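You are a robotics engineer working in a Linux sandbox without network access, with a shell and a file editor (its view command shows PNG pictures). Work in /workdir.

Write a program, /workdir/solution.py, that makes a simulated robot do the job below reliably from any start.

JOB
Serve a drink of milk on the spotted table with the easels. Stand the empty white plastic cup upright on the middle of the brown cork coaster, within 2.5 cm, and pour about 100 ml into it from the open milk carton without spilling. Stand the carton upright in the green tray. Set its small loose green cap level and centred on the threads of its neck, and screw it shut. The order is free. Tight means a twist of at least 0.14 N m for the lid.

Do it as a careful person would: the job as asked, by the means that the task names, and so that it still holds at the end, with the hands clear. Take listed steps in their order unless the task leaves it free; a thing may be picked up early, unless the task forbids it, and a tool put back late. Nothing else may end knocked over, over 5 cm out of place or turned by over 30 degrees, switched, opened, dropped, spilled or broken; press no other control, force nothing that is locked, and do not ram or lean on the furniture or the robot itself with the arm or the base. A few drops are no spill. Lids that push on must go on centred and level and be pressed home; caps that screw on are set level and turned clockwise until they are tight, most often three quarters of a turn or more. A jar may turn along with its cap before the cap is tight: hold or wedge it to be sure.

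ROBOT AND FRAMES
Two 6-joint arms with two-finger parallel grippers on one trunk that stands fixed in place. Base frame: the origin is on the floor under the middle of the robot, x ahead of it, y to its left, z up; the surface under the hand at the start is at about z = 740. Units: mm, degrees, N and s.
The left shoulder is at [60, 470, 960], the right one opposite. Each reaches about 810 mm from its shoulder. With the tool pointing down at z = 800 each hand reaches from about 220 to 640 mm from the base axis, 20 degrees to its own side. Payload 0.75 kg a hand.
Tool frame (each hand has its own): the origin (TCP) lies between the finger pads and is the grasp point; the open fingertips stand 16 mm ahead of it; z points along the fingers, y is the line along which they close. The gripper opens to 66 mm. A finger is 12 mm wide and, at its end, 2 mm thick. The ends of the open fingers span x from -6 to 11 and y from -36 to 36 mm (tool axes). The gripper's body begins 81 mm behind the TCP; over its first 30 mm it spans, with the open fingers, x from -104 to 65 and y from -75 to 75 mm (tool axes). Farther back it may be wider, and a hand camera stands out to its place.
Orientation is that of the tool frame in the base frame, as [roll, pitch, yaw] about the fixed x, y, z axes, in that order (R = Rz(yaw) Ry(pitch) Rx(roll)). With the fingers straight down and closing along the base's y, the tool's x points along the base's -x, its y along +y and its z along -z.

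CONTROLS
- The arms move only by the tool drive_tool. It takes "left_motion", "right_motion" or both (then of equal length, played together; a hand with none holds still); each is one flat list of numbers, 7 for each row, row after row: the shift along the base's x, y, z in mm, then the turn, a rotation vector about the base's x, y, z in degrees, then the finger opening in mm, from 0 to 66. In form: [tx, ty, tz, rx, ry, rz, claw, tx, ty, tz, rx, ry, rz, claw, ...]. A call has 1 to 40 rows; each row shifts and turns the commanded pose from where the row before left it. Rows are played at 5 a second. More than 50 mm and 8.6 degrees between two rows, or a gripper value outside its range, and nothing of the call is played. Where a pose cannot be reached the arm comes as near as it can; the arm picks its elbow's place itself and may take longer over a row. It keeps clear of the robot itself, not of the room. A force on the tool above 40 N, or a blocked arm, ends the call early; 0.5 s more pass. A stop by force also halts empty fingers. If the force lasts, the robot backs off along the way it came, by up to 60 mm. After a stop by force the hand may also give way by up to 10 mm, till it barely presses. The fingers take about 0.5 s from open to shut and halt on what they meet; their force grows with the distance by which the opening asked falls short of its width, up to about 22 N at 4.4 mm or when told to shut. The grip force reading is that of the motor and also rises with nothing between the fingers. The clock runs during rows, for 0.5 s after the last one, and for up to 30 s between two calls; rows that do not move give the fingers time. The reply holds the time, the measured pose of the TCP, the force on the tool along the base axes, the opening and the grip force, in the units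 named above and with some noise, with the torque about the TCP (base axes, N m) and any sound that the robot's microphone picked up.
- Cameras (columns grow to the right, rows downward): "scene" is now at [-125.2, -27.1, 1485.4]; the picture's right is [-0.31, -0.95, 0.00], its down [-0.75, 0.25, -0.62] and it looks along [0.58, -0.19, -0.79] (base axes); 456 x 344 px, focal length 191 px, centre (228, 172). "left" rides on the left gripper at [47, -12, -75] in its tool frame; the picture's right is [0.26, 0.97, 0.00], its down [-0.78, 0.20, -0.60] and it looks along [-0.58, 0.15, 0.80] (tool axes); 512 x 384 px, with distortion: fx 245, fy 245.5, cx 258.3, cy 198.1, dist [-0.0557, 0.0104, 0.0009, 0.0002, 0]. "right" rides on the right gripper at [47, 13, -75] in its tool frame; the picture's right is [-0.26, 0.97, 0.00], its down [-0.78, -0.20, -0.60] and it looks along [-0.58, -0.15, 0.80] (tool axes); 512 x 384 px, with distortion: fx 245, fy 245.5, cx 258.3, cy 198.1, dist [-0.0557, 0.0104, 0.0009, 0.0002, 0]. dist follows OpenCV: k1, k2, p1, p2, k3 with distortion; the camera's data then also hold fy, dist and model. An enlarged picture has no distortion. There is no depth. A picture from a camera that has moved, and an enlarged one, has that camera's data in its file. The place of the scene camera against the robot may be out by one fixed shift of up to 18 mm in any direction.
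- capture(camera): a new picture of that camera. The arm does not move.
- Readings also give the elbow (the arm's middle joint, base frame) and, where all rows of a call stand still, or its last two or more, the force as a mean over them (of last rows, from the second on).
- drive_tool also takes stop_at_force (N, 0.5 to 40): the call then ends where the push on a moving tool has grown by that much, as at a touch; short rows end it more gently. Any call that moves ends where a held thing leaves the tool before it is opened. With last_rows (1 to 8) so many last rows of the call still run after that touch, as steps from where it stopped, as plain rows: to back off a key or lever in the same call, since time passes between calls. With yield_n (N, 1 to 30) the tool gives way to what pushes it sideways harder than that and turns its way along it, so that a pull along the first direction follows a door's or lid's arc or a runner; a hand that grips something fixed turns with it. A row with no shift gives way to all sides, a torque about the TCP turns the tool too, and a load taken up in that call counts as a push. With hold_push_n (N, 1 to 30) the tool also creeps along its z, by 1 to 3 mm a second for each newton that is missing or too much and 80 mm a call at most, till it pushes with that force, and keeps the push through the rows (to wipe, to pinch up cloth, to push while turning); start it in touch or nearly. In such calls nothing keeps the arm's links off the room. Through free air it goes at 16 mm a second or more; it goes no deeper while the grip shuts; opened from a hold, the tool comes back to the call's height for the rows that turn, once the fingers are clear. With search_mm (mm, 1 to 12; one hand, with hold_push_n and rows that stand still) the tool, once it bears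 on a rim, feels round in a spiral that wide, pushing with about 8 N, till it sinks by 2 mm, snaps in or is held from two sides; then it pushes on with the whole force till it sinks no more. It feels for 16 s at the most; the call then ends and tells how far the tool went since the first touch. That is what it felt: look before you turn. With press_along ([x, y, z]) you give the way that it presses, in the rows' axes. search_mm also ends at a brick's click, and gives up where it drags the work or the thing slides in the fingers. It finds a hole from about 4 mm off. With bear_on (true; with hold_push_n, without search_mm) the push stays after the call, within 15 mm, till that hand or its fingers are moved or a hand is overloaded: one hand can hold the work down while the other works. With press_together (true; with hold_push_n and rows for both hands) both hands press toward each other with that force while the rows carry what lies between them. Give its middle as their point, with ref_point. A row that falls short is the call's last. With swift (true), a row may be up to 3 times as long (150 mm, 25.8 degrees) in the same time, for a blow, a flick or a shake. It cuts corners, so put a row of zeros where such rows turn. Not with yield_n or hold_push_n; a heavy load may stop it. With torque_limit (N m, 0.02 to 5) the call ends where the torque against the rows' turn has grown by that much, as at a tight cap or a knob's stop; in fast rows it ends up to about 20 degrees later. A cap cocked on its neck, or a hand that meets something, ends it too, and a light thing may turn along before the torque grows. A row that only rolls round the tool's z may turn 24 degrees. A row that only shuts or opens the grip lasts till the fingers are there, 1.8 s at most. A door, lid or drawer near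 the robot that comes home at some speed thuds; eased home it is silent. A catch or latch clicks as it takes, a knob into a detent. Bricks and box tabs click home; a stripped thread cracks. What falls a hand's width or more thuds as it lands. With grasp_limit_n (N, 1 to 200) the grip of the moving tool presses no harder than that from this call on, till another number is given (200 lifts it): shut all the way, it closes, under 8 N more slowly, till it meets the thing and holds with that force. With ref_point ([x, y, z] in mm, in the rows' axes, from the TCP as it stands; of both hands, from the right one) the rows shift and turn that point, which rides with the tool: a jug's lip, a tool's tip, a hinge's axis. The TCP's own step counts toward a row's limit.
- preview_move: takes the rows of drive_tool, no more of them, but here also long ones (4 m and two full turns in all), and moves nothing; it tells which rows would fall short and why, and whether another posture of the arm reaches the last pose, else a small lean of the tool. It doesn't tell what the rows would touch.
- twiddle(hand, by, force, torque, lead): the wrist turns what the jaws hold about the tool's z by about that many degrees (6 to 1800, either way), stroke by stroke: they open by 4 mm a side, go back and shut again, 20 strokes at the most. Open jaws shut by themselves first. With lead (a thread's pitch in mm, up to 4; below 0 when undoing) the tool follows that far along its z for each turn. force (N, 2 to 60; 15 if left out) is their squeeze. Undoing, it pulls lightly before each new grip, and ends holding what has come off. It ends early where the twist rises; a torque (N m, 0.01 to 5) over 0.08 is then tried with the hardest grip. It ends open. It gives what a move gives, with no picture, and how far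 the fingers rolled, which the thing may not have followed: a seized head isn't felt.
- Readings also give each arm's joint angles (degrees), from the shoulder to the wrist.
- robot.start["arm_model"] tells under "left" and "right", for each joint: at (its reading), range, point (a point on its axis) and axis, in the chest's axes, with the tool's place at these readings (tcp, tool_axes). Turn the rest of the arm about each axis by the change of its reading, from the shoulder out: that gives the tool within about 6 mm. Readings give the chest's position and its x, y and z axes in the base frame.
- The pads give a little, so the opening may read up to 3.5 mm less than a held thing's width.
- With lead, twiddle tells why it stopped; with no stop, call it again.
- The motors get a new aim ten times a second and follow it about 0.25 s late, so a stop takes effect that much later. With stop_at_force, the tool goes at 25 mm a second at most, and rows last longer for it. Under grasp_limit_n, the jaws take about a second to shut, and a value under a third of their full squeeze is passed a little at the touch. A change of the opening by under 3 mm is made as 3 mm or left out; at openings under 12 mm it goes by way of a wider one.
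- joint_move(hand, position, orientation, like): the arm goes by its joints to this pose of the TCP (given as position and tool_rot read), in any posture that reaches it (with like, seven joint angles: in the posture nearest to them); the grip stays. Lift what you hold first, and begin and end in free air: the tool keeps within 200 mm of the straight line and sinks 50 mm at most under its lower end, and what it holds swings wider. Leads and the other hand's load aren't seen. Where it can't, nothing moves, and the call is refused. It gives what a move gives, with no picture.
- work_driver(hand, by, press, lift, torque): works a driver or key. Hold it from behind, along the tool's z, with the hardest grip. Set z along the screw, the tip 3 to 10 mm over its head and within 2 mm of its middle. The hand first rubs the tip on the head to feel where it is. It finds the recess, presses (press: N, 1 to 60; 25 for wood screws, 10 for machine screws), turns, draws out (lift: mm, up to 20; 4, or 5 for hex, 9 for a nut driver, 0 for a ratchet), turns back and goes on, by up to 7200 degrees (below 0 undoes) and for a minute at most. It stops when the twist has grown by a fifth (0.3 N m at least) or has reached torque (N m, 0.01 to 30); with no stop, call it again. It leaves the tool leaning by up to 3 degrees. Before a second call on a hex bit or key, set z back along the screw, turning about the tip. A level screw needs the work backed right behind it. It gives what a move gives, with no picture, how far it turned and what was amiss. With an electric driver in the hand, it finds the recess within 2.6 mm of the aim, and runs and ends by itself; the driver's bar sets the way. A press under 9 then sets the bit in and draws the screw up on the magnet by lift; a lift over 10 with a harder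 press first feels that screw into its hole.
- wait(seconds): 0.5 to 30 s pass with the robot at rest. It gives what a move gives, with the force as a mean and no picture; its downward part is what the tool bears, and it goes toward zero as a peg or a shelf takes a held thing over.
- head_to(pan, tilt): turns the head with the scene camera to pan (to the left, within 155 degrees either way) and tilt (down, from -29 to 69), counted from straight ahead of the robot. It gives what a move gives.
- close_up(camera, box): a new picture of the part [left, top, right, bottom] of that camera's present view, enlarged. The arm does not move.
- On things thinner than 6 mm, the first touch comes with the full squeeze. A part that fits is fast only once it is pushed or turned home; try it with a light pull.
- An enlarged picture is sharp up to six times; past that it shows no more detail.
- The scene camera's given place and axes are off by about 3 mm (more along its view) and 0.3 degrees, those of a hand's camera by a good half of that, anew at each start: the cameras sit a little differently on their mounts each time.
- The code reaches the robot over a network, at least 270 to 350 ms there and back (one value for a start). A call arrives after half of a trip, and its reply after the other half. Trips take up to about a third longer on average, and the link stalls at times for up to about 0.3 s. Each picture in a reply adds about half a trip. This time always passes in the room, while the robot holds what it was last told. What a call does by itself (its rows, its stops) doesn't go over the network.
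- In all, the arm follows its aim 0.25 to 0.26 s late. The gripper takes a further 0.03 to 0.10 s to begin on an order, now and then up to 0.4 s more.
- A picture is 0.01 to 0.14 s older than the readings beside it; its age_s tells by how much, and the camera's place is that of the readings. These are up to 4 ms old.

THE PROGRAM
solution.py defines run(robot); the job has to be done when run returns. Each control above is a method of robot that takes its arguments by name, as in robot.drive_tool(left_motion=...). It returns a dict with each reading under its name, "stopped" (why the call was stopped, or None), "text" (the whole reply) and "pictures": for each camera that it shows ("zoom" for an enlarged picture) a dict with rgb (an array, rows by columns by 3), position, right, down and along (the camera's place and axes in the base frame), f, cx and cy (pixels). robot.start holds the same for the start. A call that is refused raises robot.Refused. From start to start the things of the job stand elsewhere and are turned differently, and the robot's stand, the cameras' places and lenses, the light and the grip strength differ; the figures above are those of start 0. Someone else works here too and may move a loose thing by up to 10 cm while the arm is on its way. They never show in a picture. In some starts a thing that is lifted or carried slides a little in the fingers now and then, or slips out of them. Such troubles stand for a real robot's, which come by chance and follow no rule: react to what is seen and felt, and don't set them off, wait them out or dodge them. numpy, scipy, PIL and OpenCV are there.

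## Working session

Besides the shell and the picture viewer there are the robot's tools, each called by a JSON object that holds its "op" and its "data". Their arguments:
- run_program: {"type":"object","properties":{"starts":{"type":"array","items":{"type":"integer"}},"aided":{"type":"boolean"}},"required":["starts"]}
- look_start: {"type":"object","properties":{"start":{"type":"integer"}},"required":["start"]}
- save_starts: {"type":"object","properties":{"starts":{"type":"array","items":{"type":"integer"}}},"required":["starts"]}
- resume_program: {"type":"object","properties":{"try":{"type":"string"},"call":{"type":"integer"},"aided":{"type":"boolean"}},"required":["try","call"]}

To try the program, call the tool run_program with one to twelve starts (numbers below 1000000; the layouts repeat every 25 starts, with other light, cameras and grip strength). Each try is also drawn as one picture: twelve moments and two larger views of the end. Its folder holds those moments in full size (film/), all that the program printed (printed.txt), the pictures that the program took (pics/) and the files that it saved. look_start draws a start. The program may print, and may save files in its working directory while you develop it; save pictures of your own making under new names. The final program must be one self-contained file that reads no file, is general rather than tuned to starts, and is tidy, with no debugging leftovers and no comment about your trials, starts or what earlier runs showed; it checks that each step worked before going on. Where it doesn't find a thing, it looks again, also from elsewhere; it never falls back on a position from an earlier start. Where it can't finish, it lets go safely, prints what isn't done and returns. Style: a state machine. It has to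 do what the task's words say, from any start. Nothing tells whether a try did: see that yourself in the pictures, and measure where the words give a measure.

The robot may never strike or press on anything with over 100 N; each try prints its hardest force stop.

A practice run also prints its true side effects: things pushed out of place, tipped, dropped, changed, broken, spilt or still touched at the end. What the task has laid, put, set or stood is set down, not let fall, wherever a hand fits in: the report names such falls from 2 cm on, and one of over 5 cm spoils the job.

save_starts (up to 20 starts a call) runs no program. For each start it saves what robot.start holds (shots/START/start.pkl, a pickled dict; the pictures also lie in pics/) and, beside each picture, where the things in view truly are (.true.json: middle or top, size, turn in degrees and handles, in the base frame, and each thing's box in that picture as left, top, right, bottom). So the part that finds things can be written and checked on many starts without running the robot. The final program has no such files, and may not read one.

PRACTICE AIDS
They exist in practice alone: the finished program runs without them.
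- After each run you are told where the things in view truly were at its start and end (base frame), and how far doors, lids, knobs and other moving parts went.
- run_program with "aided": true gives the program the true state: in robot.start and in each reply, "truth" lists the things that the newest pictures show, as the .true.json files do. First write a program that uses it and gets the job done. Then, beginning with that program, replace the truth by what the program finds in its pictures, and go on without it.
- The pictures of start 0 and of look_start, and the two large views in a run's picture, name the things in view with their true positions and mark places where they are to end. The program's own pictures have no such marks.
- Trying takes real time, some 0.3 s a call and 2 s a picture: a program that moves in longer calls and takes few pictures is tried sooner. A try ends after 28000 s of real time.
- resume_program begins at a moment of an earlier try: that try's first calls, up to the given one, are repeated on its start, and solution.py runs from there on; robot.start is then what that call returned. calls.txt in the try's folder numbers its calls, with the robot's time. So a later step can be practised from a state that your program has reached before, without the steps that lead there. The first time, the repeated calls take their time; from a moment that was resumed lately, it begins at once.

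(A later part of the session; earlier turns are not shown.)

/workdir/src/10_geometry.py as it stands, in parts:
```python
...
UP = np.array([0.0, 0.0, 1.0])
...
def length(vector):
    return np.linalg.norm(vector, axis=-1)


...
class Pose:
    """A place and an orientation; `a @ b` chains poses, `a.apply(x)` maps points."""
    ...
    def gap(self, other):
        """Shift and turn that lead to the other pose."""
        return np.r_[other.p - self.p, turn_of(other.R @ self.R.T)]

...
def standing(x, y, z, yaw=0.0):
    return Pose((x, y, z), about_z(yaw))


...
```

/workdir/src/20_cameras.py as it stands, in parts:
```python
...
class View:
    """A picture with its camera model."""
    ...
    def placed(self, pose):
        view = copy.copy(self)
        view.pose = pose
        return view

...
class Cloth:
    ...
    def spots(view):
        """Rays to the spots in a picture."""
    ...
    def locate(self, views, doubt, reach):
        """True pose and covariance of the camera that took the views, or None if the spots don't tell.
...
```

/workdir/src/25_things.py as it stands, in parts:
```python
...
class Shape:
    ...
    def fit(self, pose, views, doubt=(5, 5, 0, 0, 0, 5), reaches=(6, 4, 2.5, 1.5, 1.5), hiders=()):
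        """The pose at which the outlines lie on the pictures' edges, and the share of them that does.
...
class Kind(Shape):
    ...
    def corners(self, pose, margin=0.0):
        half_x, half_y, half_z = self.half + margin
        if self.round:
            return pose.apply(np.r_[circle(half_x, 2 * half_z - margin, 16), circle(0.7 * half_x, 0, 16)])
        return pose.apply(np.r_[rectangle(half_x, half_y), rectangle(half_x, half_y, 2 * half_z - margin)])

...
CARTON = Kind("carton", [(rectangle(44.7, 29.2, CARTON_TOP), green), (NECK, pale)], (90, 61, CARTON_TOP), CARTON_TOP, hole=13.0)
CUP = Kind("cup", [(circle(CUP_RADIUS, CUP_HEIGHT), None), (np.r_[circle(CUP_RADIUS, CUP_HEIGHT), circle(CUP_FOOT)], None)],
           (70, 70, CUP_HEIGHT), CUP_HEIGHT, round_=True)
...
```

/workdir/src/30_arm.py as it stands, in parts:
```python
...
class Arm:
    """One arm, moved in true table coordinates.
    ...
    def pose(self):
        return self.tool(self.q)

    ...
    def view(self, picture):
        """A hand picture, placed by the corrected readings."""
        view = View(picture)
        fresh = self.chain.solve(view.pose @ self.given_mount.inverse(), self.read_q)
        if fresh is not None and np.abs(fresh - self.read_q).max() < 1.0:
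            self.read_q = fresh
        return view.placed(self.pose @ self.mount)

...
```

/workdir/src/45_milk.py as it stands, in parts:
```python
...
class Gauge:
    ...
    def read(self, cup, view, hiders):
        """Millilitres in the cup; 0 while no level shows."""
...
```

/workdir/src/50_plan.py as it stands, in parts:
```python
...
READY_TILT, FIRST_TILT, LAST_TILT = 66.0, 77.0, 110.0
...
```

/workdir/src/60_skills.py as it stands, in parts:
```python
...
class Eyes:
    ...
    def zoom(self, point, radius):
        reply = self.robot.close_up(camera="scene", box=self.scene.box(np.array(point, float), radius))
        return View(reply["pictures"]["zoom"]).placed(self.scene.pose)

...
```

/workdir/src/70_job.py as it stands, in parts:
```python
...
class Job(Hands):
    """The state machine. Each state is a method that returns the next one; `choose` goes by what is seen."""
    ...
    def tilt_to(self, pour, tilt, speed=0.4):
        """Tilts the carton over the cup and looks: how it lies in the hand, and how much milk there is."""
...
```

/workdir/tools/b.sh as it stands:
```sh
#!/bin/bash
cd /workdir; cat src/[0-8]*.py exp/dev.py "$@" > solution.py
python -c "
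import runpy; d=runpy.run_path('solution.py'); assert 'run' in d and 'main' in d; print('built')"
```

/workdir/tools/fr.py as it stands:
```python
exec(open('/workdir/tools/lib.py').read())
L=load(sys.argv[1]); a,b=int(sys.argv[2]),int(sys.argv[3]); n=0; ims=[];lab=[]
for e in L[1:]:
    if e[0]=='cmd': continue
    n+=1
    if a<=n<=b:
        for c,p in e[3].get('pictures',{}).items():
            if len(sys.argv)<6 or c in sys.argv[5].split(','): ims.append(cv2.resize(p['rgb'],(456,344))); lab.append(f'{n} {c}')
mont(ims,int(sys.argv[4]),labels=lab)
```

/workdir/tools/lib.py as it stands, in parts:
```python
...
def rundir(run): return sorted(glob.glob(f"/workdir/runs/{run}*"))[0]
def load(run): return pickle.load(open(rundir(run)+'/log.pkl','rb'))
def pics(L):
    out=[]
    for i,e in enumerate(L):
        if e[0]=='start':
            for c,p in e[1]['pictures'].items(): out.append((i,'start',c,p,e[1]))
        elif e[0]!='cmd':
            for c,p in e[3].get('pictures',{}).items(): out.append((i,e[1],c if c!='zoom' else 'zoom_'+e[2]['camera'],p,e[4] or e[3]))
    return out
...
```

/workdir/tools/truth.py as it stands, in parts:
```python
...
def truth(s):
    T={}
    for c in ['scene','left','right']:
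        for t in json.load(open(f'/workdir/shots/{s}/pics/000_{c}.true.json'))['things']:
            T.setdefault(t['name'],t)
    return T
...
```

View /workdir/view/a.png

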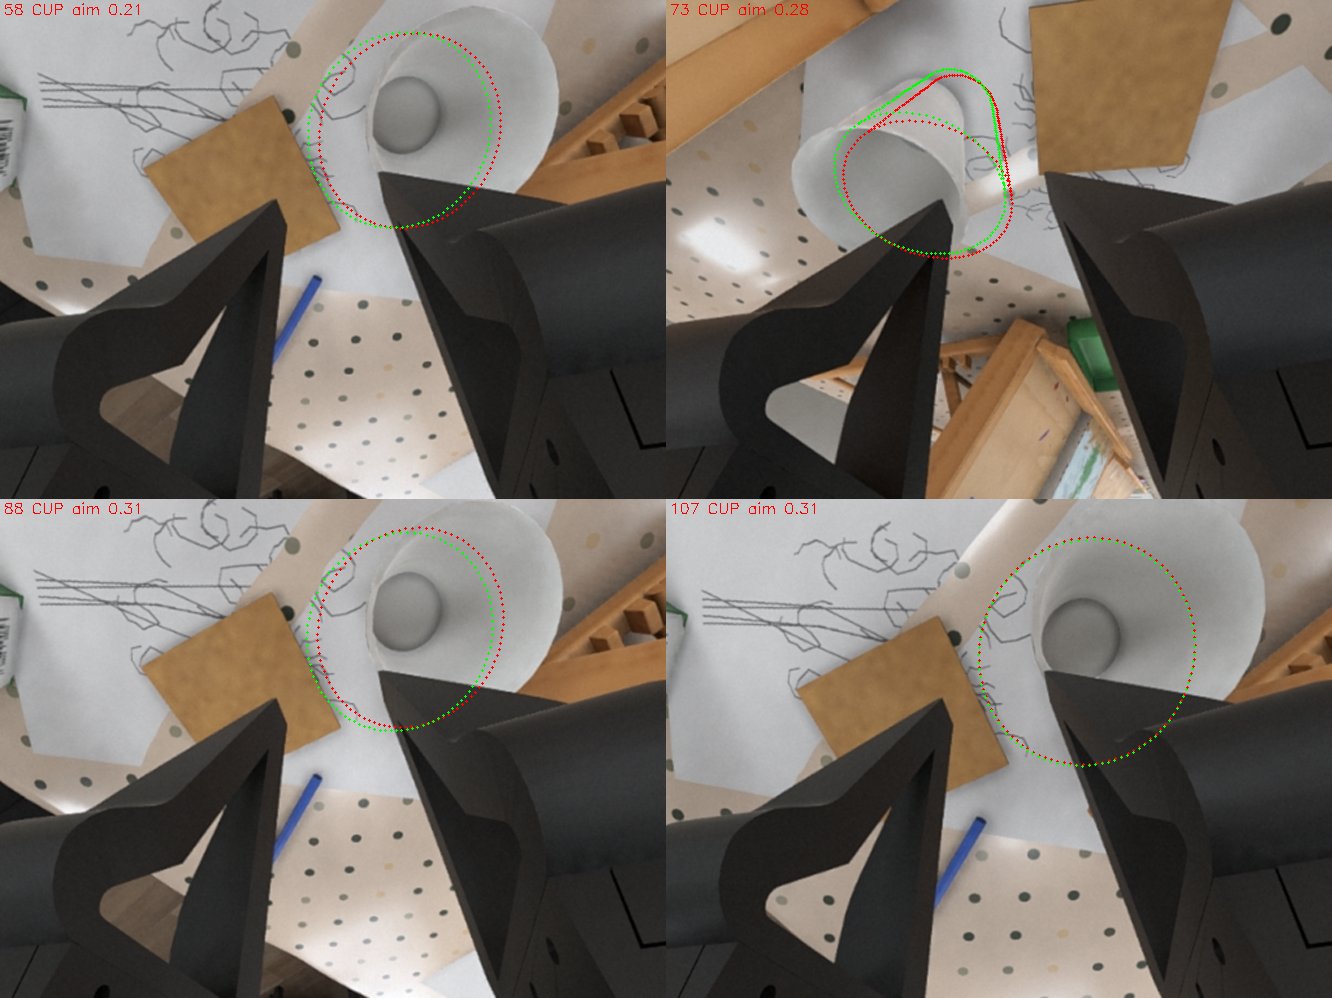

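```bash
cd /workdir; grep -n -E "sight (right|left)" runs/045_start140/debug.txt | cut -c1-110 | head -30; echo; for d in runs/04[1-5]*; do echo -n "$(basename $d) "; grep -h "sight right" $d/debug.txt | awk '{printf "%s", substr($5,1,1)}'; echo -n " | "; grep -h "sight left" $d/debug.txt | awk '{printf "%s", substr($5,1,1)}'; echo; done; python tools/fr.py 045_start145 5 21 3 zoom,right,left
```

```text
2:[0 0]   sight right True [-16.8  -4.6   3.4  -3.3   2.8  -2.2]
3:[0 0]   sight left True [-10.7 -10.3  -0.2   2.2  -5.9  -1.2]
21:[14 53]   sight left True [-3.1 -4.7  3.3 -1.   0.7 -0.9]
24:[18 58]   sight left False [ 0.4 -0.7  0.2 -0.1 -0.  -0. ]
27:[22 64]   sight left False [ 0.4 -0.5  0.2 -0.  -0.  -0.1]
30:[24 68]   sight left False [ 0.2 -0.7  0.6 -0.2 -0.1 -0.1]
78:[55 131]   sight right False [ 0.7  0.3 -0.   0.   0.  -0. ]
80:[58 135]   sight right False [ 1.1  0.4  0.2  0.1 -0.  -0.1]
95:[70 157]   sight right False [ 0.6 -0.5 -0.   0.  -0.1 -0. ]
97:[73 161]   sight right False [ 0.3 -0.8  0.1  0.  -0.1 -0. ]
112:[85 182]   sight right False [ 1.1  0.1  0.1  0.  -0.1 -0.1]
114:[88 186]   sight right False [ 1.   0.2 -0.2 -0.  -0.  -0.1]
129:[100 208]   sight right False [ 1.   0.5  0.6  0.1 -0.1 -0.1]
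131:[103 212]   sight right False [ 1.2  0.4  0.5  0.1 -0.1 -0.1]
134:[107 219]   sight right False [ 1.3  0.3  0.4  0.1 -0.1 -0.1]
149:[119 242]   sight right False [ 0.4 -0.8 -0.   0.  -0.1  0. ]
151:[122 246]   sight right False [ 0.7 -0.5 -0.2  0.  -0.1  0. ]
166:[134 268]   sight right False [ 0.7 -0.9  0.   0.  -0.  -0. ]
168:[137 271]   sight right False [ 0.7 -0.8  0.   0.  -0.  -0.1]
183:[149 293]   sight right False [ 0.3 -0.2 -0.1  0.  -0.1 -0. ]
185:[152 297]   sight right False [ 0.5 -0.5 -0.   0.  -0.1 -0. ]
200:[164 318]   sight right False [ 0.4  0.1  0.2  0.1 -0.1 -0.1]
202:[167 323]   sight right False [ 0.5  0.1 -0.3  0.  -0.1 -0.1]
205:[169 327]   sight right False [ 0.1  0.3 -1.3 -0.   0.  -0. ]

041_start13 TTTTTTTTTTTTFFF | TTTTTTTTT
041_start14 TTTTTTTTT | T
041_start17 TTTTTTTTTTFFFFFFF | TTTTTTTTT
041_start18 TTTTTTTTTFFFF | TTTTTTTTT
041_start19 TTTTTFTTTTFFF | TTTTTTTTT
041_start21 TTTTTTTTTFFFF | TTTTTTTTT
041_start22 TTTTTTTTTFFF | TTTTTTTTT
041_start24 TTTTFFTTTTTTTTTTTTTTTFTTTTTTTTTTTTTTTTTT | TTTT
042_start1 TTTTTTTFFTFTTTTTTFFFFTTTTTTFFTTTTTTTTTTFFFTTTTTTTTTFTFTTTTTFTFTTTTFFTFTFTFTTTTTTFFFF | T
042_start2 TTTTTTTTTTTTTTTTTTTTTTTTTTTTTTTTTTTTTTTTTTTTTTTTTTFTTTTTTTTTTTTTTTTTTTTTTTTTT | T
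043_start14 TTTTTTTTTTFFF | TTTTFTTTTTT
043_start24 TTTTFFTTTTTTTFFFFFFFFTTT | TTFFFTTTTTTTTTTTTTTTTTTTTTTTTT
044_start0 TTTTTTTTTFFFF | TTTTTTTTTTT
044_start1 TTTTFFTFFFFFFFFF | TTTTTTTTTTTTTTTTTTTTTTTTT
044_start2 TTTTTTTTFFFFF | TTTTTTTTTTT
044_start24 TTTTFFTTTFFFFFFFF | TTFFFTTTTTTTTTTTTTT
044_start3 TTTTTTTTTFFFF | TTTTTTTTTTT
044_start4 TTTTFFFFFF | TTTFFFTTTTTTTTTT
044_start5 TTTTTTTTTFFFF | TTTTFTTTTTT
044_start7 TTTTTTTFTFFFF | TTTTTTTTTTT
045_start1 TTTTFFFF | TTTTTTTTTTT
045_start131 TTTFFFTTTFFFF | TTTTTTTTTTT
045_start133 TTTTTTTTTTTFT | TTTTTTTTTTT
045_start134 TTTTTTTTTTTTTTFFFF | TTTTTTTTTTT
045_start135 TTTTTTTTTFFFFFFFFFFFFFFFFTTTT | TTTTTTTTTTT
045_start136 TTTTTTTTTFFFFTTTTTTTFTTTTTFTTTTTTTTTTTTT | TTTTTTTTTTTTTTTTTTTTT
045_start137 TTTTTFFFTTTTTTTTTT | TTTTTTTTTTTTTTTTTTTTTTTT
045_start140 TFFFFFFFFFFFFFFFFFF | TTFFF
045_start141 TTTTTTTTTTTF | TTTTTTTTTTTTT
045_start142 FTTTTTTTTTTTTT | TTTTTTTTTTTTTT
045_start145 FTTTTTTTTTTTTT | TTTTTTTTTTTTT
045_start148 TTTTTTTT | TTTTTTTTTTT
```

View /workdir/view/a.png

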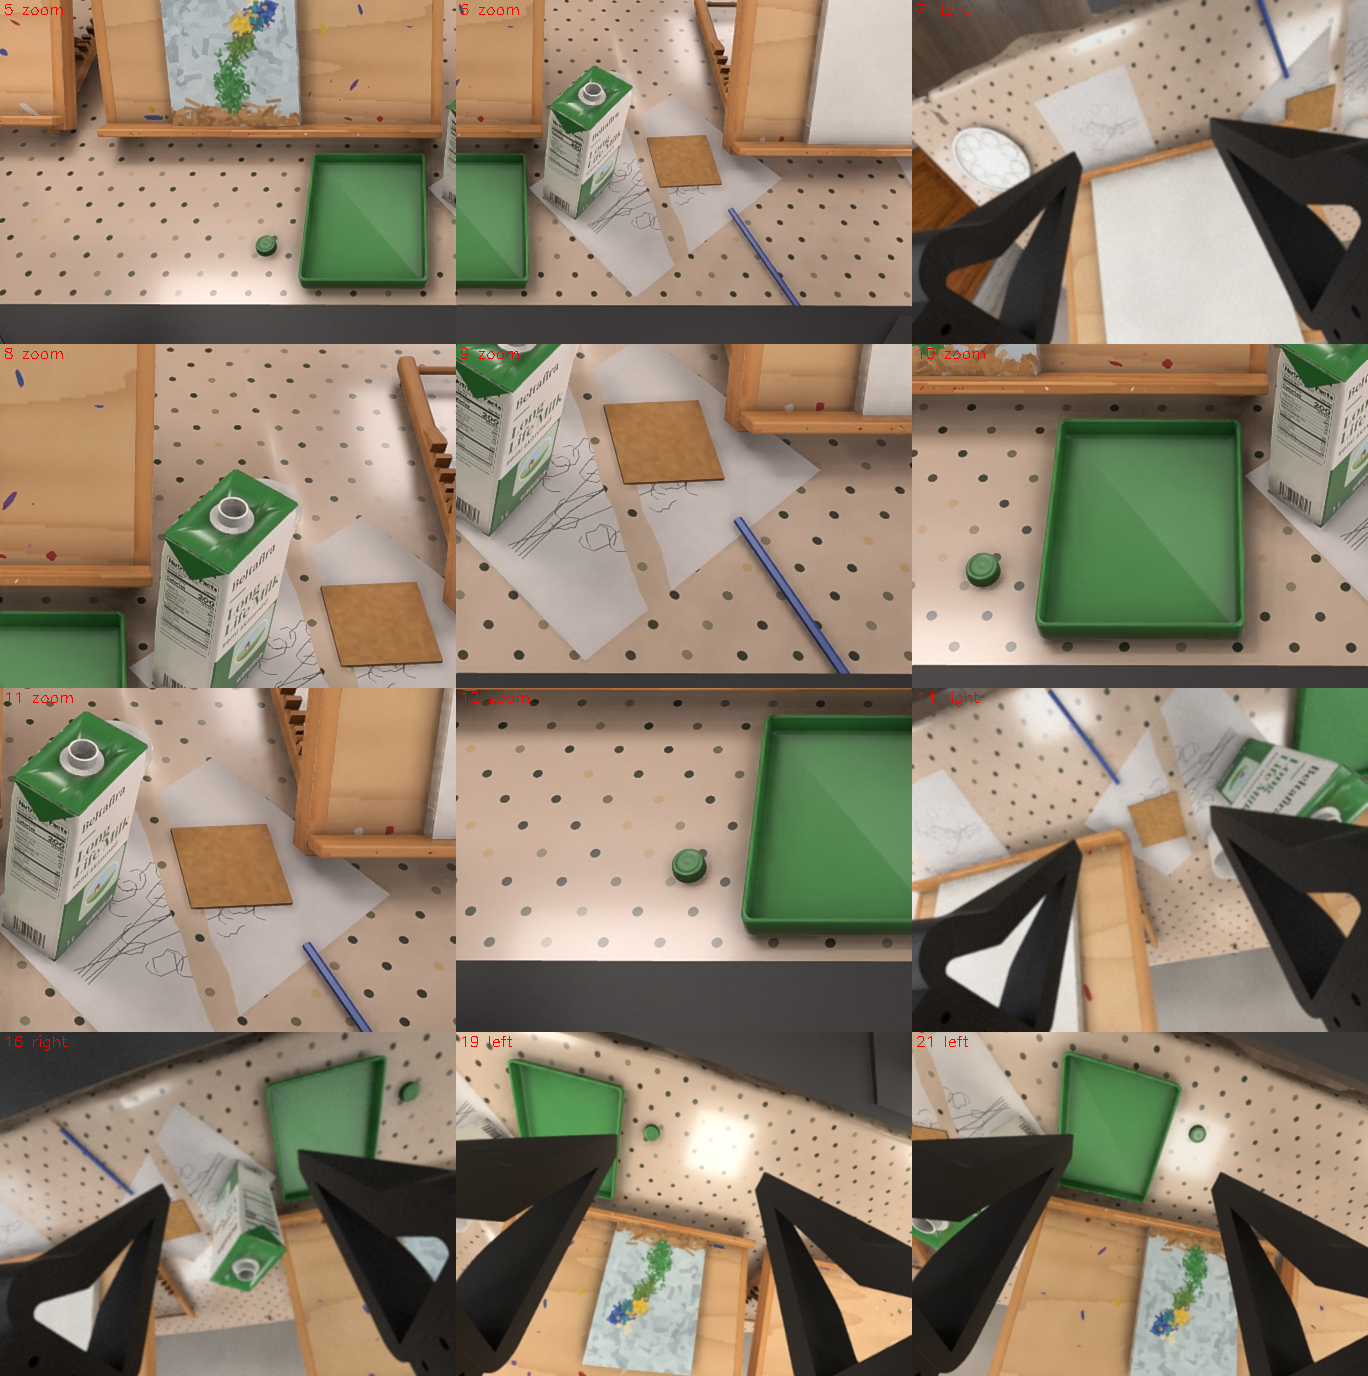

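```bash
cd /workdir; cat tools/cp.py; cat > /tmp/t.py <<'EOF'
exec(open('/workdir/tools/lib.py').read())
import io
def cp(run,name):
    class U(pickle.Unpickler):
        def persistent_load(s,k): return None if k=='ROBOT' else eval(k)
        def find_class(s,m,n): return globals()[n] if n in globals() and m not in('numpy','builtins') and not m.startswith('numpy') else super().find_class(m,n)
    return U(open(glob.glob(rundir(run)+f'/cp_*{name}*')[0],'rb')).load()[2]
run='045_start140'; L=load(run); job=cp(run,'53_take_cup'); cloth=job.cloth
class R0: start=L[0][1]
arm=Arm(R0,'right'); print('final error',job.right.error)
for i,tag,c,p,r in pics(L):
    if c!='right': continue
    arm.read(r); arm.error=np.zeros(9); v0=arm.view(p); arm.error=job.right.error; v1=arm.view(p)
    out=[]
    for v in(v0,v1):
        loc=cloth.locate([v],6.0,50.0); out.append(None if loc is None else v.pose.gap(loc[0]))
    print(i,tag,len(cloth.spots(v1)),'raw',out[0],'corrected',out[1])
    if i>140: break
EOF
python /tmp/t.py
```

```text
exec(open('/workdir/tools/lib.py').read())
class _Rb: Refused=RuntimeError
def checkpoint(path):
    class U(pickle.Unpickler):
        def persistent_load(s,k): return _Rb() if k=='ROBOT' else eval(k)
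        def find_class(s,m,n): return globals()[n] if n in globals() and m not in ('builtins','collections') and not m.startswith('numpy') else super().find_class(m,n)
    return U(open(path,'rb')).load()[2]
def limit(room,arm,path,opening,near=()):
    out={}
    for name in room.boxes:
        r=copy.copy(room); r.boxes={name:room.boxes[name]}
        out[name]=r.gaps(arm,path,opening,near=near).min()
    out['ease']=2*arm.ease(path)
    return ' '.join(f'{k}={v:.0f}' for k,v in sorted(out.items(),key=lambda x:x[1])[:3])
final error [-0.33 -0.17 -0.14 -4.26  0.09  2.18 -4.66  7.24  0.71]
0 start 53 raw [-12.33   1.43   4.42  -3.26   2.87  -2.22] corrected [-0.26  0.04 -0.24 -0.   -0.04 -0.01]
85 take_cup 37 raw [-13.58   3.11  -3.45  -3.29  -0.99  -1.7 ] corrected [-14.77   6.82  -4.41   0.12   0.66  -0.07]
89 take_cup 34 raw [-14.64   3.42  -3.12  -3.04  -1.2   -1.53] corrected [-16.68   6.57  -5.12   0.11   0.74  -0.05]
107 take_cup 22 raw [-15.54   4.17  -0.03  -3.27  -0.66  -1.53] corrected [-14.42   7.8   -3.99   0.25   0.71   0.01]
111 take_cup 25 raw None corrected None
129 take_cup 33 raw [-14.     3.35  -3.37  -3.27  -1.05  -1.64] corrected [-15.23   6.94  -4.55   0.1    0.65  -0.08]
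133 take_cup 34 raw [-14.78   3.43  -2.84  -3.06  -1.19  -1.54] corrected [-16.68   6.55  -4.87   0.1    0.78  -0.09]
151 take_cup 33 raw [-15.13   4.98  -4.53  -3.06  -0.37  -0.98] corrected [-14.65   7.    -4.49   0.12   0.75  -0.01]
```

```bash
cd /workdir; cat tools/r.sh; cat > exp/x1.py <<'EOF'

def watch(j,label,n,dt=0.5):
    out=[];last=None
    for i in range(n):
        if dt: j.robot.wait(seconds=dt)
        v=j.zoom(j.at[CUP].p+30*UP,60)
        c,k=_R.truth['plastic cup'],_R.truth['cork coaster back']
        s=f"{c['centre'][0]:.0f},{c['centre'][1]:.0f},{c['yaw']:.0f}|{k['centre'][0]:.0f},{k['centre'][1]:.0f},{k['yaw']:.0f}"
        out.append(s if s!=last else '.'); last=s
    print(label,round(_R.last['t']),' '.join(out))
def fill(j,pour):
    j.tilt_to(pour,READY_TILT); watch(j,'empty',4,2); j.tilt_to(pour,88); tilt=92.5
    for target in (1,25,40,55,75):
        for _ in range(25):
            j.tilt_to(pour,tilt); ml=j.tilt_to(pour,tilt-6,speed=1.0); print('  ',round(tilt,1),round(ml),end=';')
            if ml>=target and ml<150: break
            tilt+=0.7
        watch(j,f'\nml {ml:.0f}',14,2)
    raise SystemExit
Job.fill=fill
EOF
tools/r.sh runs/045_start136/cp_87_pour.pkl exp/x1.py
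```

```text
#!/bin/bash
# r.sh checkpoint.pkl files... : build with embedded checkpoint
cp=$1; shift; /workdir/tools/b.sh "$@"
python -c "
import zlib,base64; print('RESUME=',base64.b64encode(zlib.compress(open('$cp','rb').read())))" >> /workdir/solution.py
built
```

{"op": "resume_program", "data": {"try": "runs/045_start136", "call": 87, "aided": true}}

```text
start 136: the program ran to its end; ended at 582 s after 235 calls; force stops 0; side effects: long life carton tipped; long life carton is still touched; picture: runs/046_start136/film.png
truly, at the start (base frame, mm): plastic cup middle [542.0, -144.0, 782.0], turned 52.0 degrees; cork coaster back middle [410.0, -270.0, 742.0], turned 180.0 degrees; long life milk carton middle [303.0, -174.0, 842.0], turned 8.0 degrees; finished tray top [390.0, 40.0, 744.0], turned -90.0 degrees; finished work tray middle [390.0, 40.0, 752.0], turned -90.0 degrees; lid middle [350.0, 170.0, 745.0], turned 180.0 degrees; coloured pencil middle [328.0, -349.0, 744.0], turned -160.0 degrees; pencil sketch middle [455.0, -225.0, 740.0], its own corners [[446.0, -44.0, 740.0], [281.0, -173.0, 740.0], [464.0, -407.0, 741.0], [629.0, -278.0, 740.0]], 100% lying open; flower painting middle [590.0, 228.0, 885.0], turned -90.0 degrees; near table easel board middle [623.0, 178.0, 909.0], turned to 56.2 degrees (shut 20.0, open 80.0); blank canvas middle [603.0, -582.0, 952.0], turned -90.0 degrees; far table easel board middle [593.0, -572.0, 909.0], turned to 56.2 degrees (shut 20.0, open 80.0)
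truly, at the end (base frame, mm): plastic cup middle [403.0, -276.0, 786.0], turned 56.0 degrees; cork coaster back middle [406.0, -271.0, 742.0], turned 180.0 degrees; long life milk carton middle [406.0, -373.0, 897.0], turned -173.0 degrees; finished tray top [390.0, 40.0, 744.0], turned -90.0 degrees; coloured pencil middle [328.0, -349.0, 744.0], turned -160.0 degrees; pencil sketch middle [455.0, -225.0, 740.0], its own corners [[446.0, -44.0, 740.0], [281.0, -173.0, 740.0], [464.0, -407.0, 740.0], [629.0, -278.0, 740.0]], 100% lying open; far table easel board middle [593.0, -572.0, 909.0], turned to 56.2 degrees (shut 20.0, open 80.0); blank canvas middle [603.0, -582.0, 952.0], turned -90.0 degrees; pencil sketch middle [415.0, -685.0, 740.0], its own corners [[515.0, -585.0, 740.0], [305.0, -596.0, 740.0], [315.0, -785.0, 740.0], [524.0, -775.0, 740.0]], 100% lying open; far table easel middle [672.0, -572.0, 760.0], turned 180.0 degrees; lid middle [350.0, 170.0, 745.0], turned 180.0 degrees; finished work tray middle [390.0, 40.0, 752.0], turned -90.0 degrees; flower painting middle [590.0, 228.0, 885.0], turned -90.0 degrees
truly, parts that move: near table easel board turns from 20 (shut) to 80 (open) degrees: 56.2 at the start, 56.2 to 56.2 on the way, 56.2 at the end; far table easel board turns from 20 (shut) to 80 (open) degrees: 56.2 at the start, 56.2 to 56.2 on the way, 56.2 at the end; far table easel stay turns from -45 (shut) to 60 (open) degrees: 0.2 at the start, 0.2 to 0.2 on the way, 0.2 at the end
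empty 230 405,-270,60|406,-270,-179 . . .
   92.5 0;   93.2 0;   93.9 0;   94.6 0;   95.3 0;   96.0 40;
ml 40 332 405,-270,60|406,-270,-179 . . . . . . . . . . . . .
   96.0 59;
ml 59 389 405,-270,60|406,-270,-179 . . . . . . . . . . . . .
   96.0 58;
ml 58 446 405,-270,60|406,-270,-179 . . . . . . . . . . . . .
   96.0 64;
ml 64 504 405,-270,60|406,-270,-179 403,-276,56|406,-271,180 . . . . . . . . . . . .
   96.0 70;   96.7 67;   97.4 86;
ml 86 577 403,-276,56|406,-271,180 . . . . . . . . . . . . .
calls 322 t 581.6 cpu 8
```

```bash
cd /workdir; cat > tools/jit.py <<'EOF'
exec(open('/workdir/tools/lib.py').read())
for d in sorted(sum((glob.glob(f'/workdir/runs/{a}*') for a in sys.argv[1:]),[])):
    try: L=pickle.load(open(d+'/log.pkl','rb'))
    except Exception: continue
    sp=None;T={};rows=[];cup=None
    for e in L:
        if e[0]=='cmd' and e[1]=='scene': sp=Pose(*e[3])
        if e[0]=='close_up': last=e[3]['pictures']['zoom']
        if e[0]=='cmd' and e[1]=='pour':
            v=View(last); v=v.placed(sp) if sp else v
            cup=cup or standing(*e[3][2])
            cup,sh=CUP.fit(cup,[v],(5,5,0,0,0,0),(4,2.5,1.5,1.5),hiders=[CARTON.corners(Pose(e[3][0],e[3][1]),3)])
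            rows.append((cup.p[:2],e[3][3],sh))
    if not rows: continue
    k=next((i for i,r in enumerate(rows) if r[1]>0),len(rows)); mv=[length(b[0]-a[0]) for a,b in zip(rows,rows[1:])]
    print(d.split('/')[-1][:13].ljust(13),'sh %.2f'%min(r[2] for r in rows),'dry max %.1f'%max(mv[1:max(k-4,2)]),'|',' '.join(f'{rows[i+1][1]:.0f}:'+(f'{mv[i]:.1f}' if mv[i]>0.35 else '-') for i in range(max(k-4,0),min(len(mv),k+11))))
EOF
python tools/jit.py 039 041 043 044 045
```

```text
039_start11   sh 0.88 dry max 0.0 | 0:- 0:- 0:0.7 46:0.4 58:0.5 74:- 88:- 97:- 97:- 99:-
039_start14   sh 0.77 dry max 0.1 | 0:- 0:- 0:- 28:0.7 35:0.7 52:0.9 68:1.1 85:- 88:- 97:- 93:- 91:-
039_start20   sh 0.66 dry max 0.2 | 0:- 0:- 0:0.9 37:1.0 55:0.7 70:- 86:- 97:- 103:- 102:-
039_start23   sh 0.73 dry max 0.0 | 0:- 0:- 0:- 22:0.5 37:1.2 57:- 74:- 84:- 97:- 91:- 88:- 105:- 93:- 95:-
039_start6    sh 0.84 dry max 0.1 | 0:- 0:- 0:0.4 24:1.0 39:- 57:0.5 74:- 86:- 98:- 94:- 94:-
041_start13   sh 0.88 dry max 0.0 | 0:- 0:- 0:- 12:1.8 34:1.8 49:- 66:- 81:- 91:- 94:- 94:-
041_start17   sh 0.69 dry max 0.0 | 0:- 0:- 0:- 13:- 0:- 0:- 0:0.7 34:0.6 0:- 68:- 95:- 106:- 106:- 106:-
041_start18   sh 0.89 dry max 0.0 | 0:- 0:- 0:- 10:- 28:1.4 46:- 59:- 72:- 83:- 90:- 95:- 91:- 91:-
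041_start19   sh 0.87 dry max 0.0 | 0:- 0:- 0:- 37:1.4 43:0.8 52:- 83:- 94:- 99:- 99:-
041_start21   sh 0.87 dry max 0.0 | 0:- 0:- 0:- 8:- 29:- 39:- 59:- 75:- 88:- 95:- 89:- 89:-
041_start22   sh 0.81 dry max 0.1 | 0:- 0:1.3 0:0.5 62:1.1 0:- 85:- 89:- 88:- 101:- 107:- 102:- 103:-
043_start14   sh 0.76 dry max 0.1 | 0:- 0:- 0:- 16:0.5 23:0.8 43:- 55:- 69:- 79:- 88:- 94:- 94:- 94:-
043_start24   sh 0.66 dry max 0.0 | 0:- 0:- 0:- 18:- 25:- 0:0.7 0:- 85:- 94:- 91:- 93:-
044_start0    sh 0.88 dry max 0.0 | 0:- 0:- 0:- 9:- 22:- 40:- 61:- 74:- 85:- 91:- 94:- 93:-
044_start1    sh 0.52 dry max 0.1 | 0:- 0:- 0:- 18:- 19:- 0:- 0:- 0:- 0:- 0:- 0:- 0:- 0:- 0:- 0:2.0
044_start2    sh 0.89 dry max 0.1 | 0:- 0:- 0:- 8:- 25:- 40:- 58:- 70:- 83:- 93:- 98:- 98:-
044_start24   sh 0.71 dry max 0.0 | 0:- 0:- 0:- 11:- 15:0.5 0:3.3 0:1.3 64:- 98:- 97:- 98:-
044_start3    sh 0.82 dry max 0.0 | 0:- 0:- 0:- 44:0.6 53:1.1 69:- 76:- 81:- 93:- 102:- 97:- 98:-
044_start4    sh 0.72 dry max 0.0 | 0:- 0:- 0:- 24:1.9 0:- 0:0.8 61:- 80:- 98:- 103:- 105:-
044_start5    sh 0.87 dry max 0.1 | 0:- 0:- 0:- 12:2.3 26:- 40:0.8 58:0.6 68:- 79:- 86:- 90:- 99:- 95:- 97:-
044_start7    sh 0.76 dry max 0.0 | 0:- 0:- 0:- 7:1.6 30:0.5 42:0.7 55:- 69:- 85:- 93:- 90:- 88:- 102:- 95:- 94:-
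045_start1    sh 0.43 dry max 0.1 | 0:- 0:- 0:0.7 28:0.7 44:- 61:0.5 74:- 88:- 90:0.5 95:- 95:-
045_start131  sh 0.81 dry max 0.1 | 0:- 0:- 0:- 19:0.4 0:1.3 32:0.6 46:0.6 75:- 88:- 99:- 99:- 99:-
045_start133  sh 0.87 dry max 0.1 | 0:- 0:- 0:- 28:- 45:- 61:- 79:- 93:- 95:- 95:-
045_start134  sh 0.78 dry max 0.2 | 0:- 0:- 0:0.5 30:0.8 38:0.4 67:- 80:- 86:- 97:- 90:- 90:-
045_start135  sh 0.36 dry max 0.1 | 0:- 0:- 0:0.7 33:0.4 49:- 66:- 80:- 90:- 91:- 91:-
045_start136  sh 0.17 dry max 0.0 | 0:- 0:- 0:0.4 37:0.7 32:1.5 32:0.7 32:3.1 32:1.0 32:0.5 32:0.5 32:0.5 32:- 32:1.1 32:1.1 32:1.1
045_start137  sh 0.69 dry max 0.3 | 0:- 0:- 0:-
045_start141  sh 0.83 dry max 0.1 | 0:- 0:- 0:- 19:- 39:1.7 59:- 70:- 80:- 89:- 95:- 97:- 97:-
045_start142  sh 0.67 dry max 0.1 | 0:- 0:- 0:- 23:- 0:0.4 31:0.6 0:- 86:- 102:- 103:- 103:-
045_start148  sh 0.83 dry max 0.0 | 0:- 0:- 0:- 18:3.9 40:- 61:0.4 72:- 85:- 94:- 95:- 95:-
```

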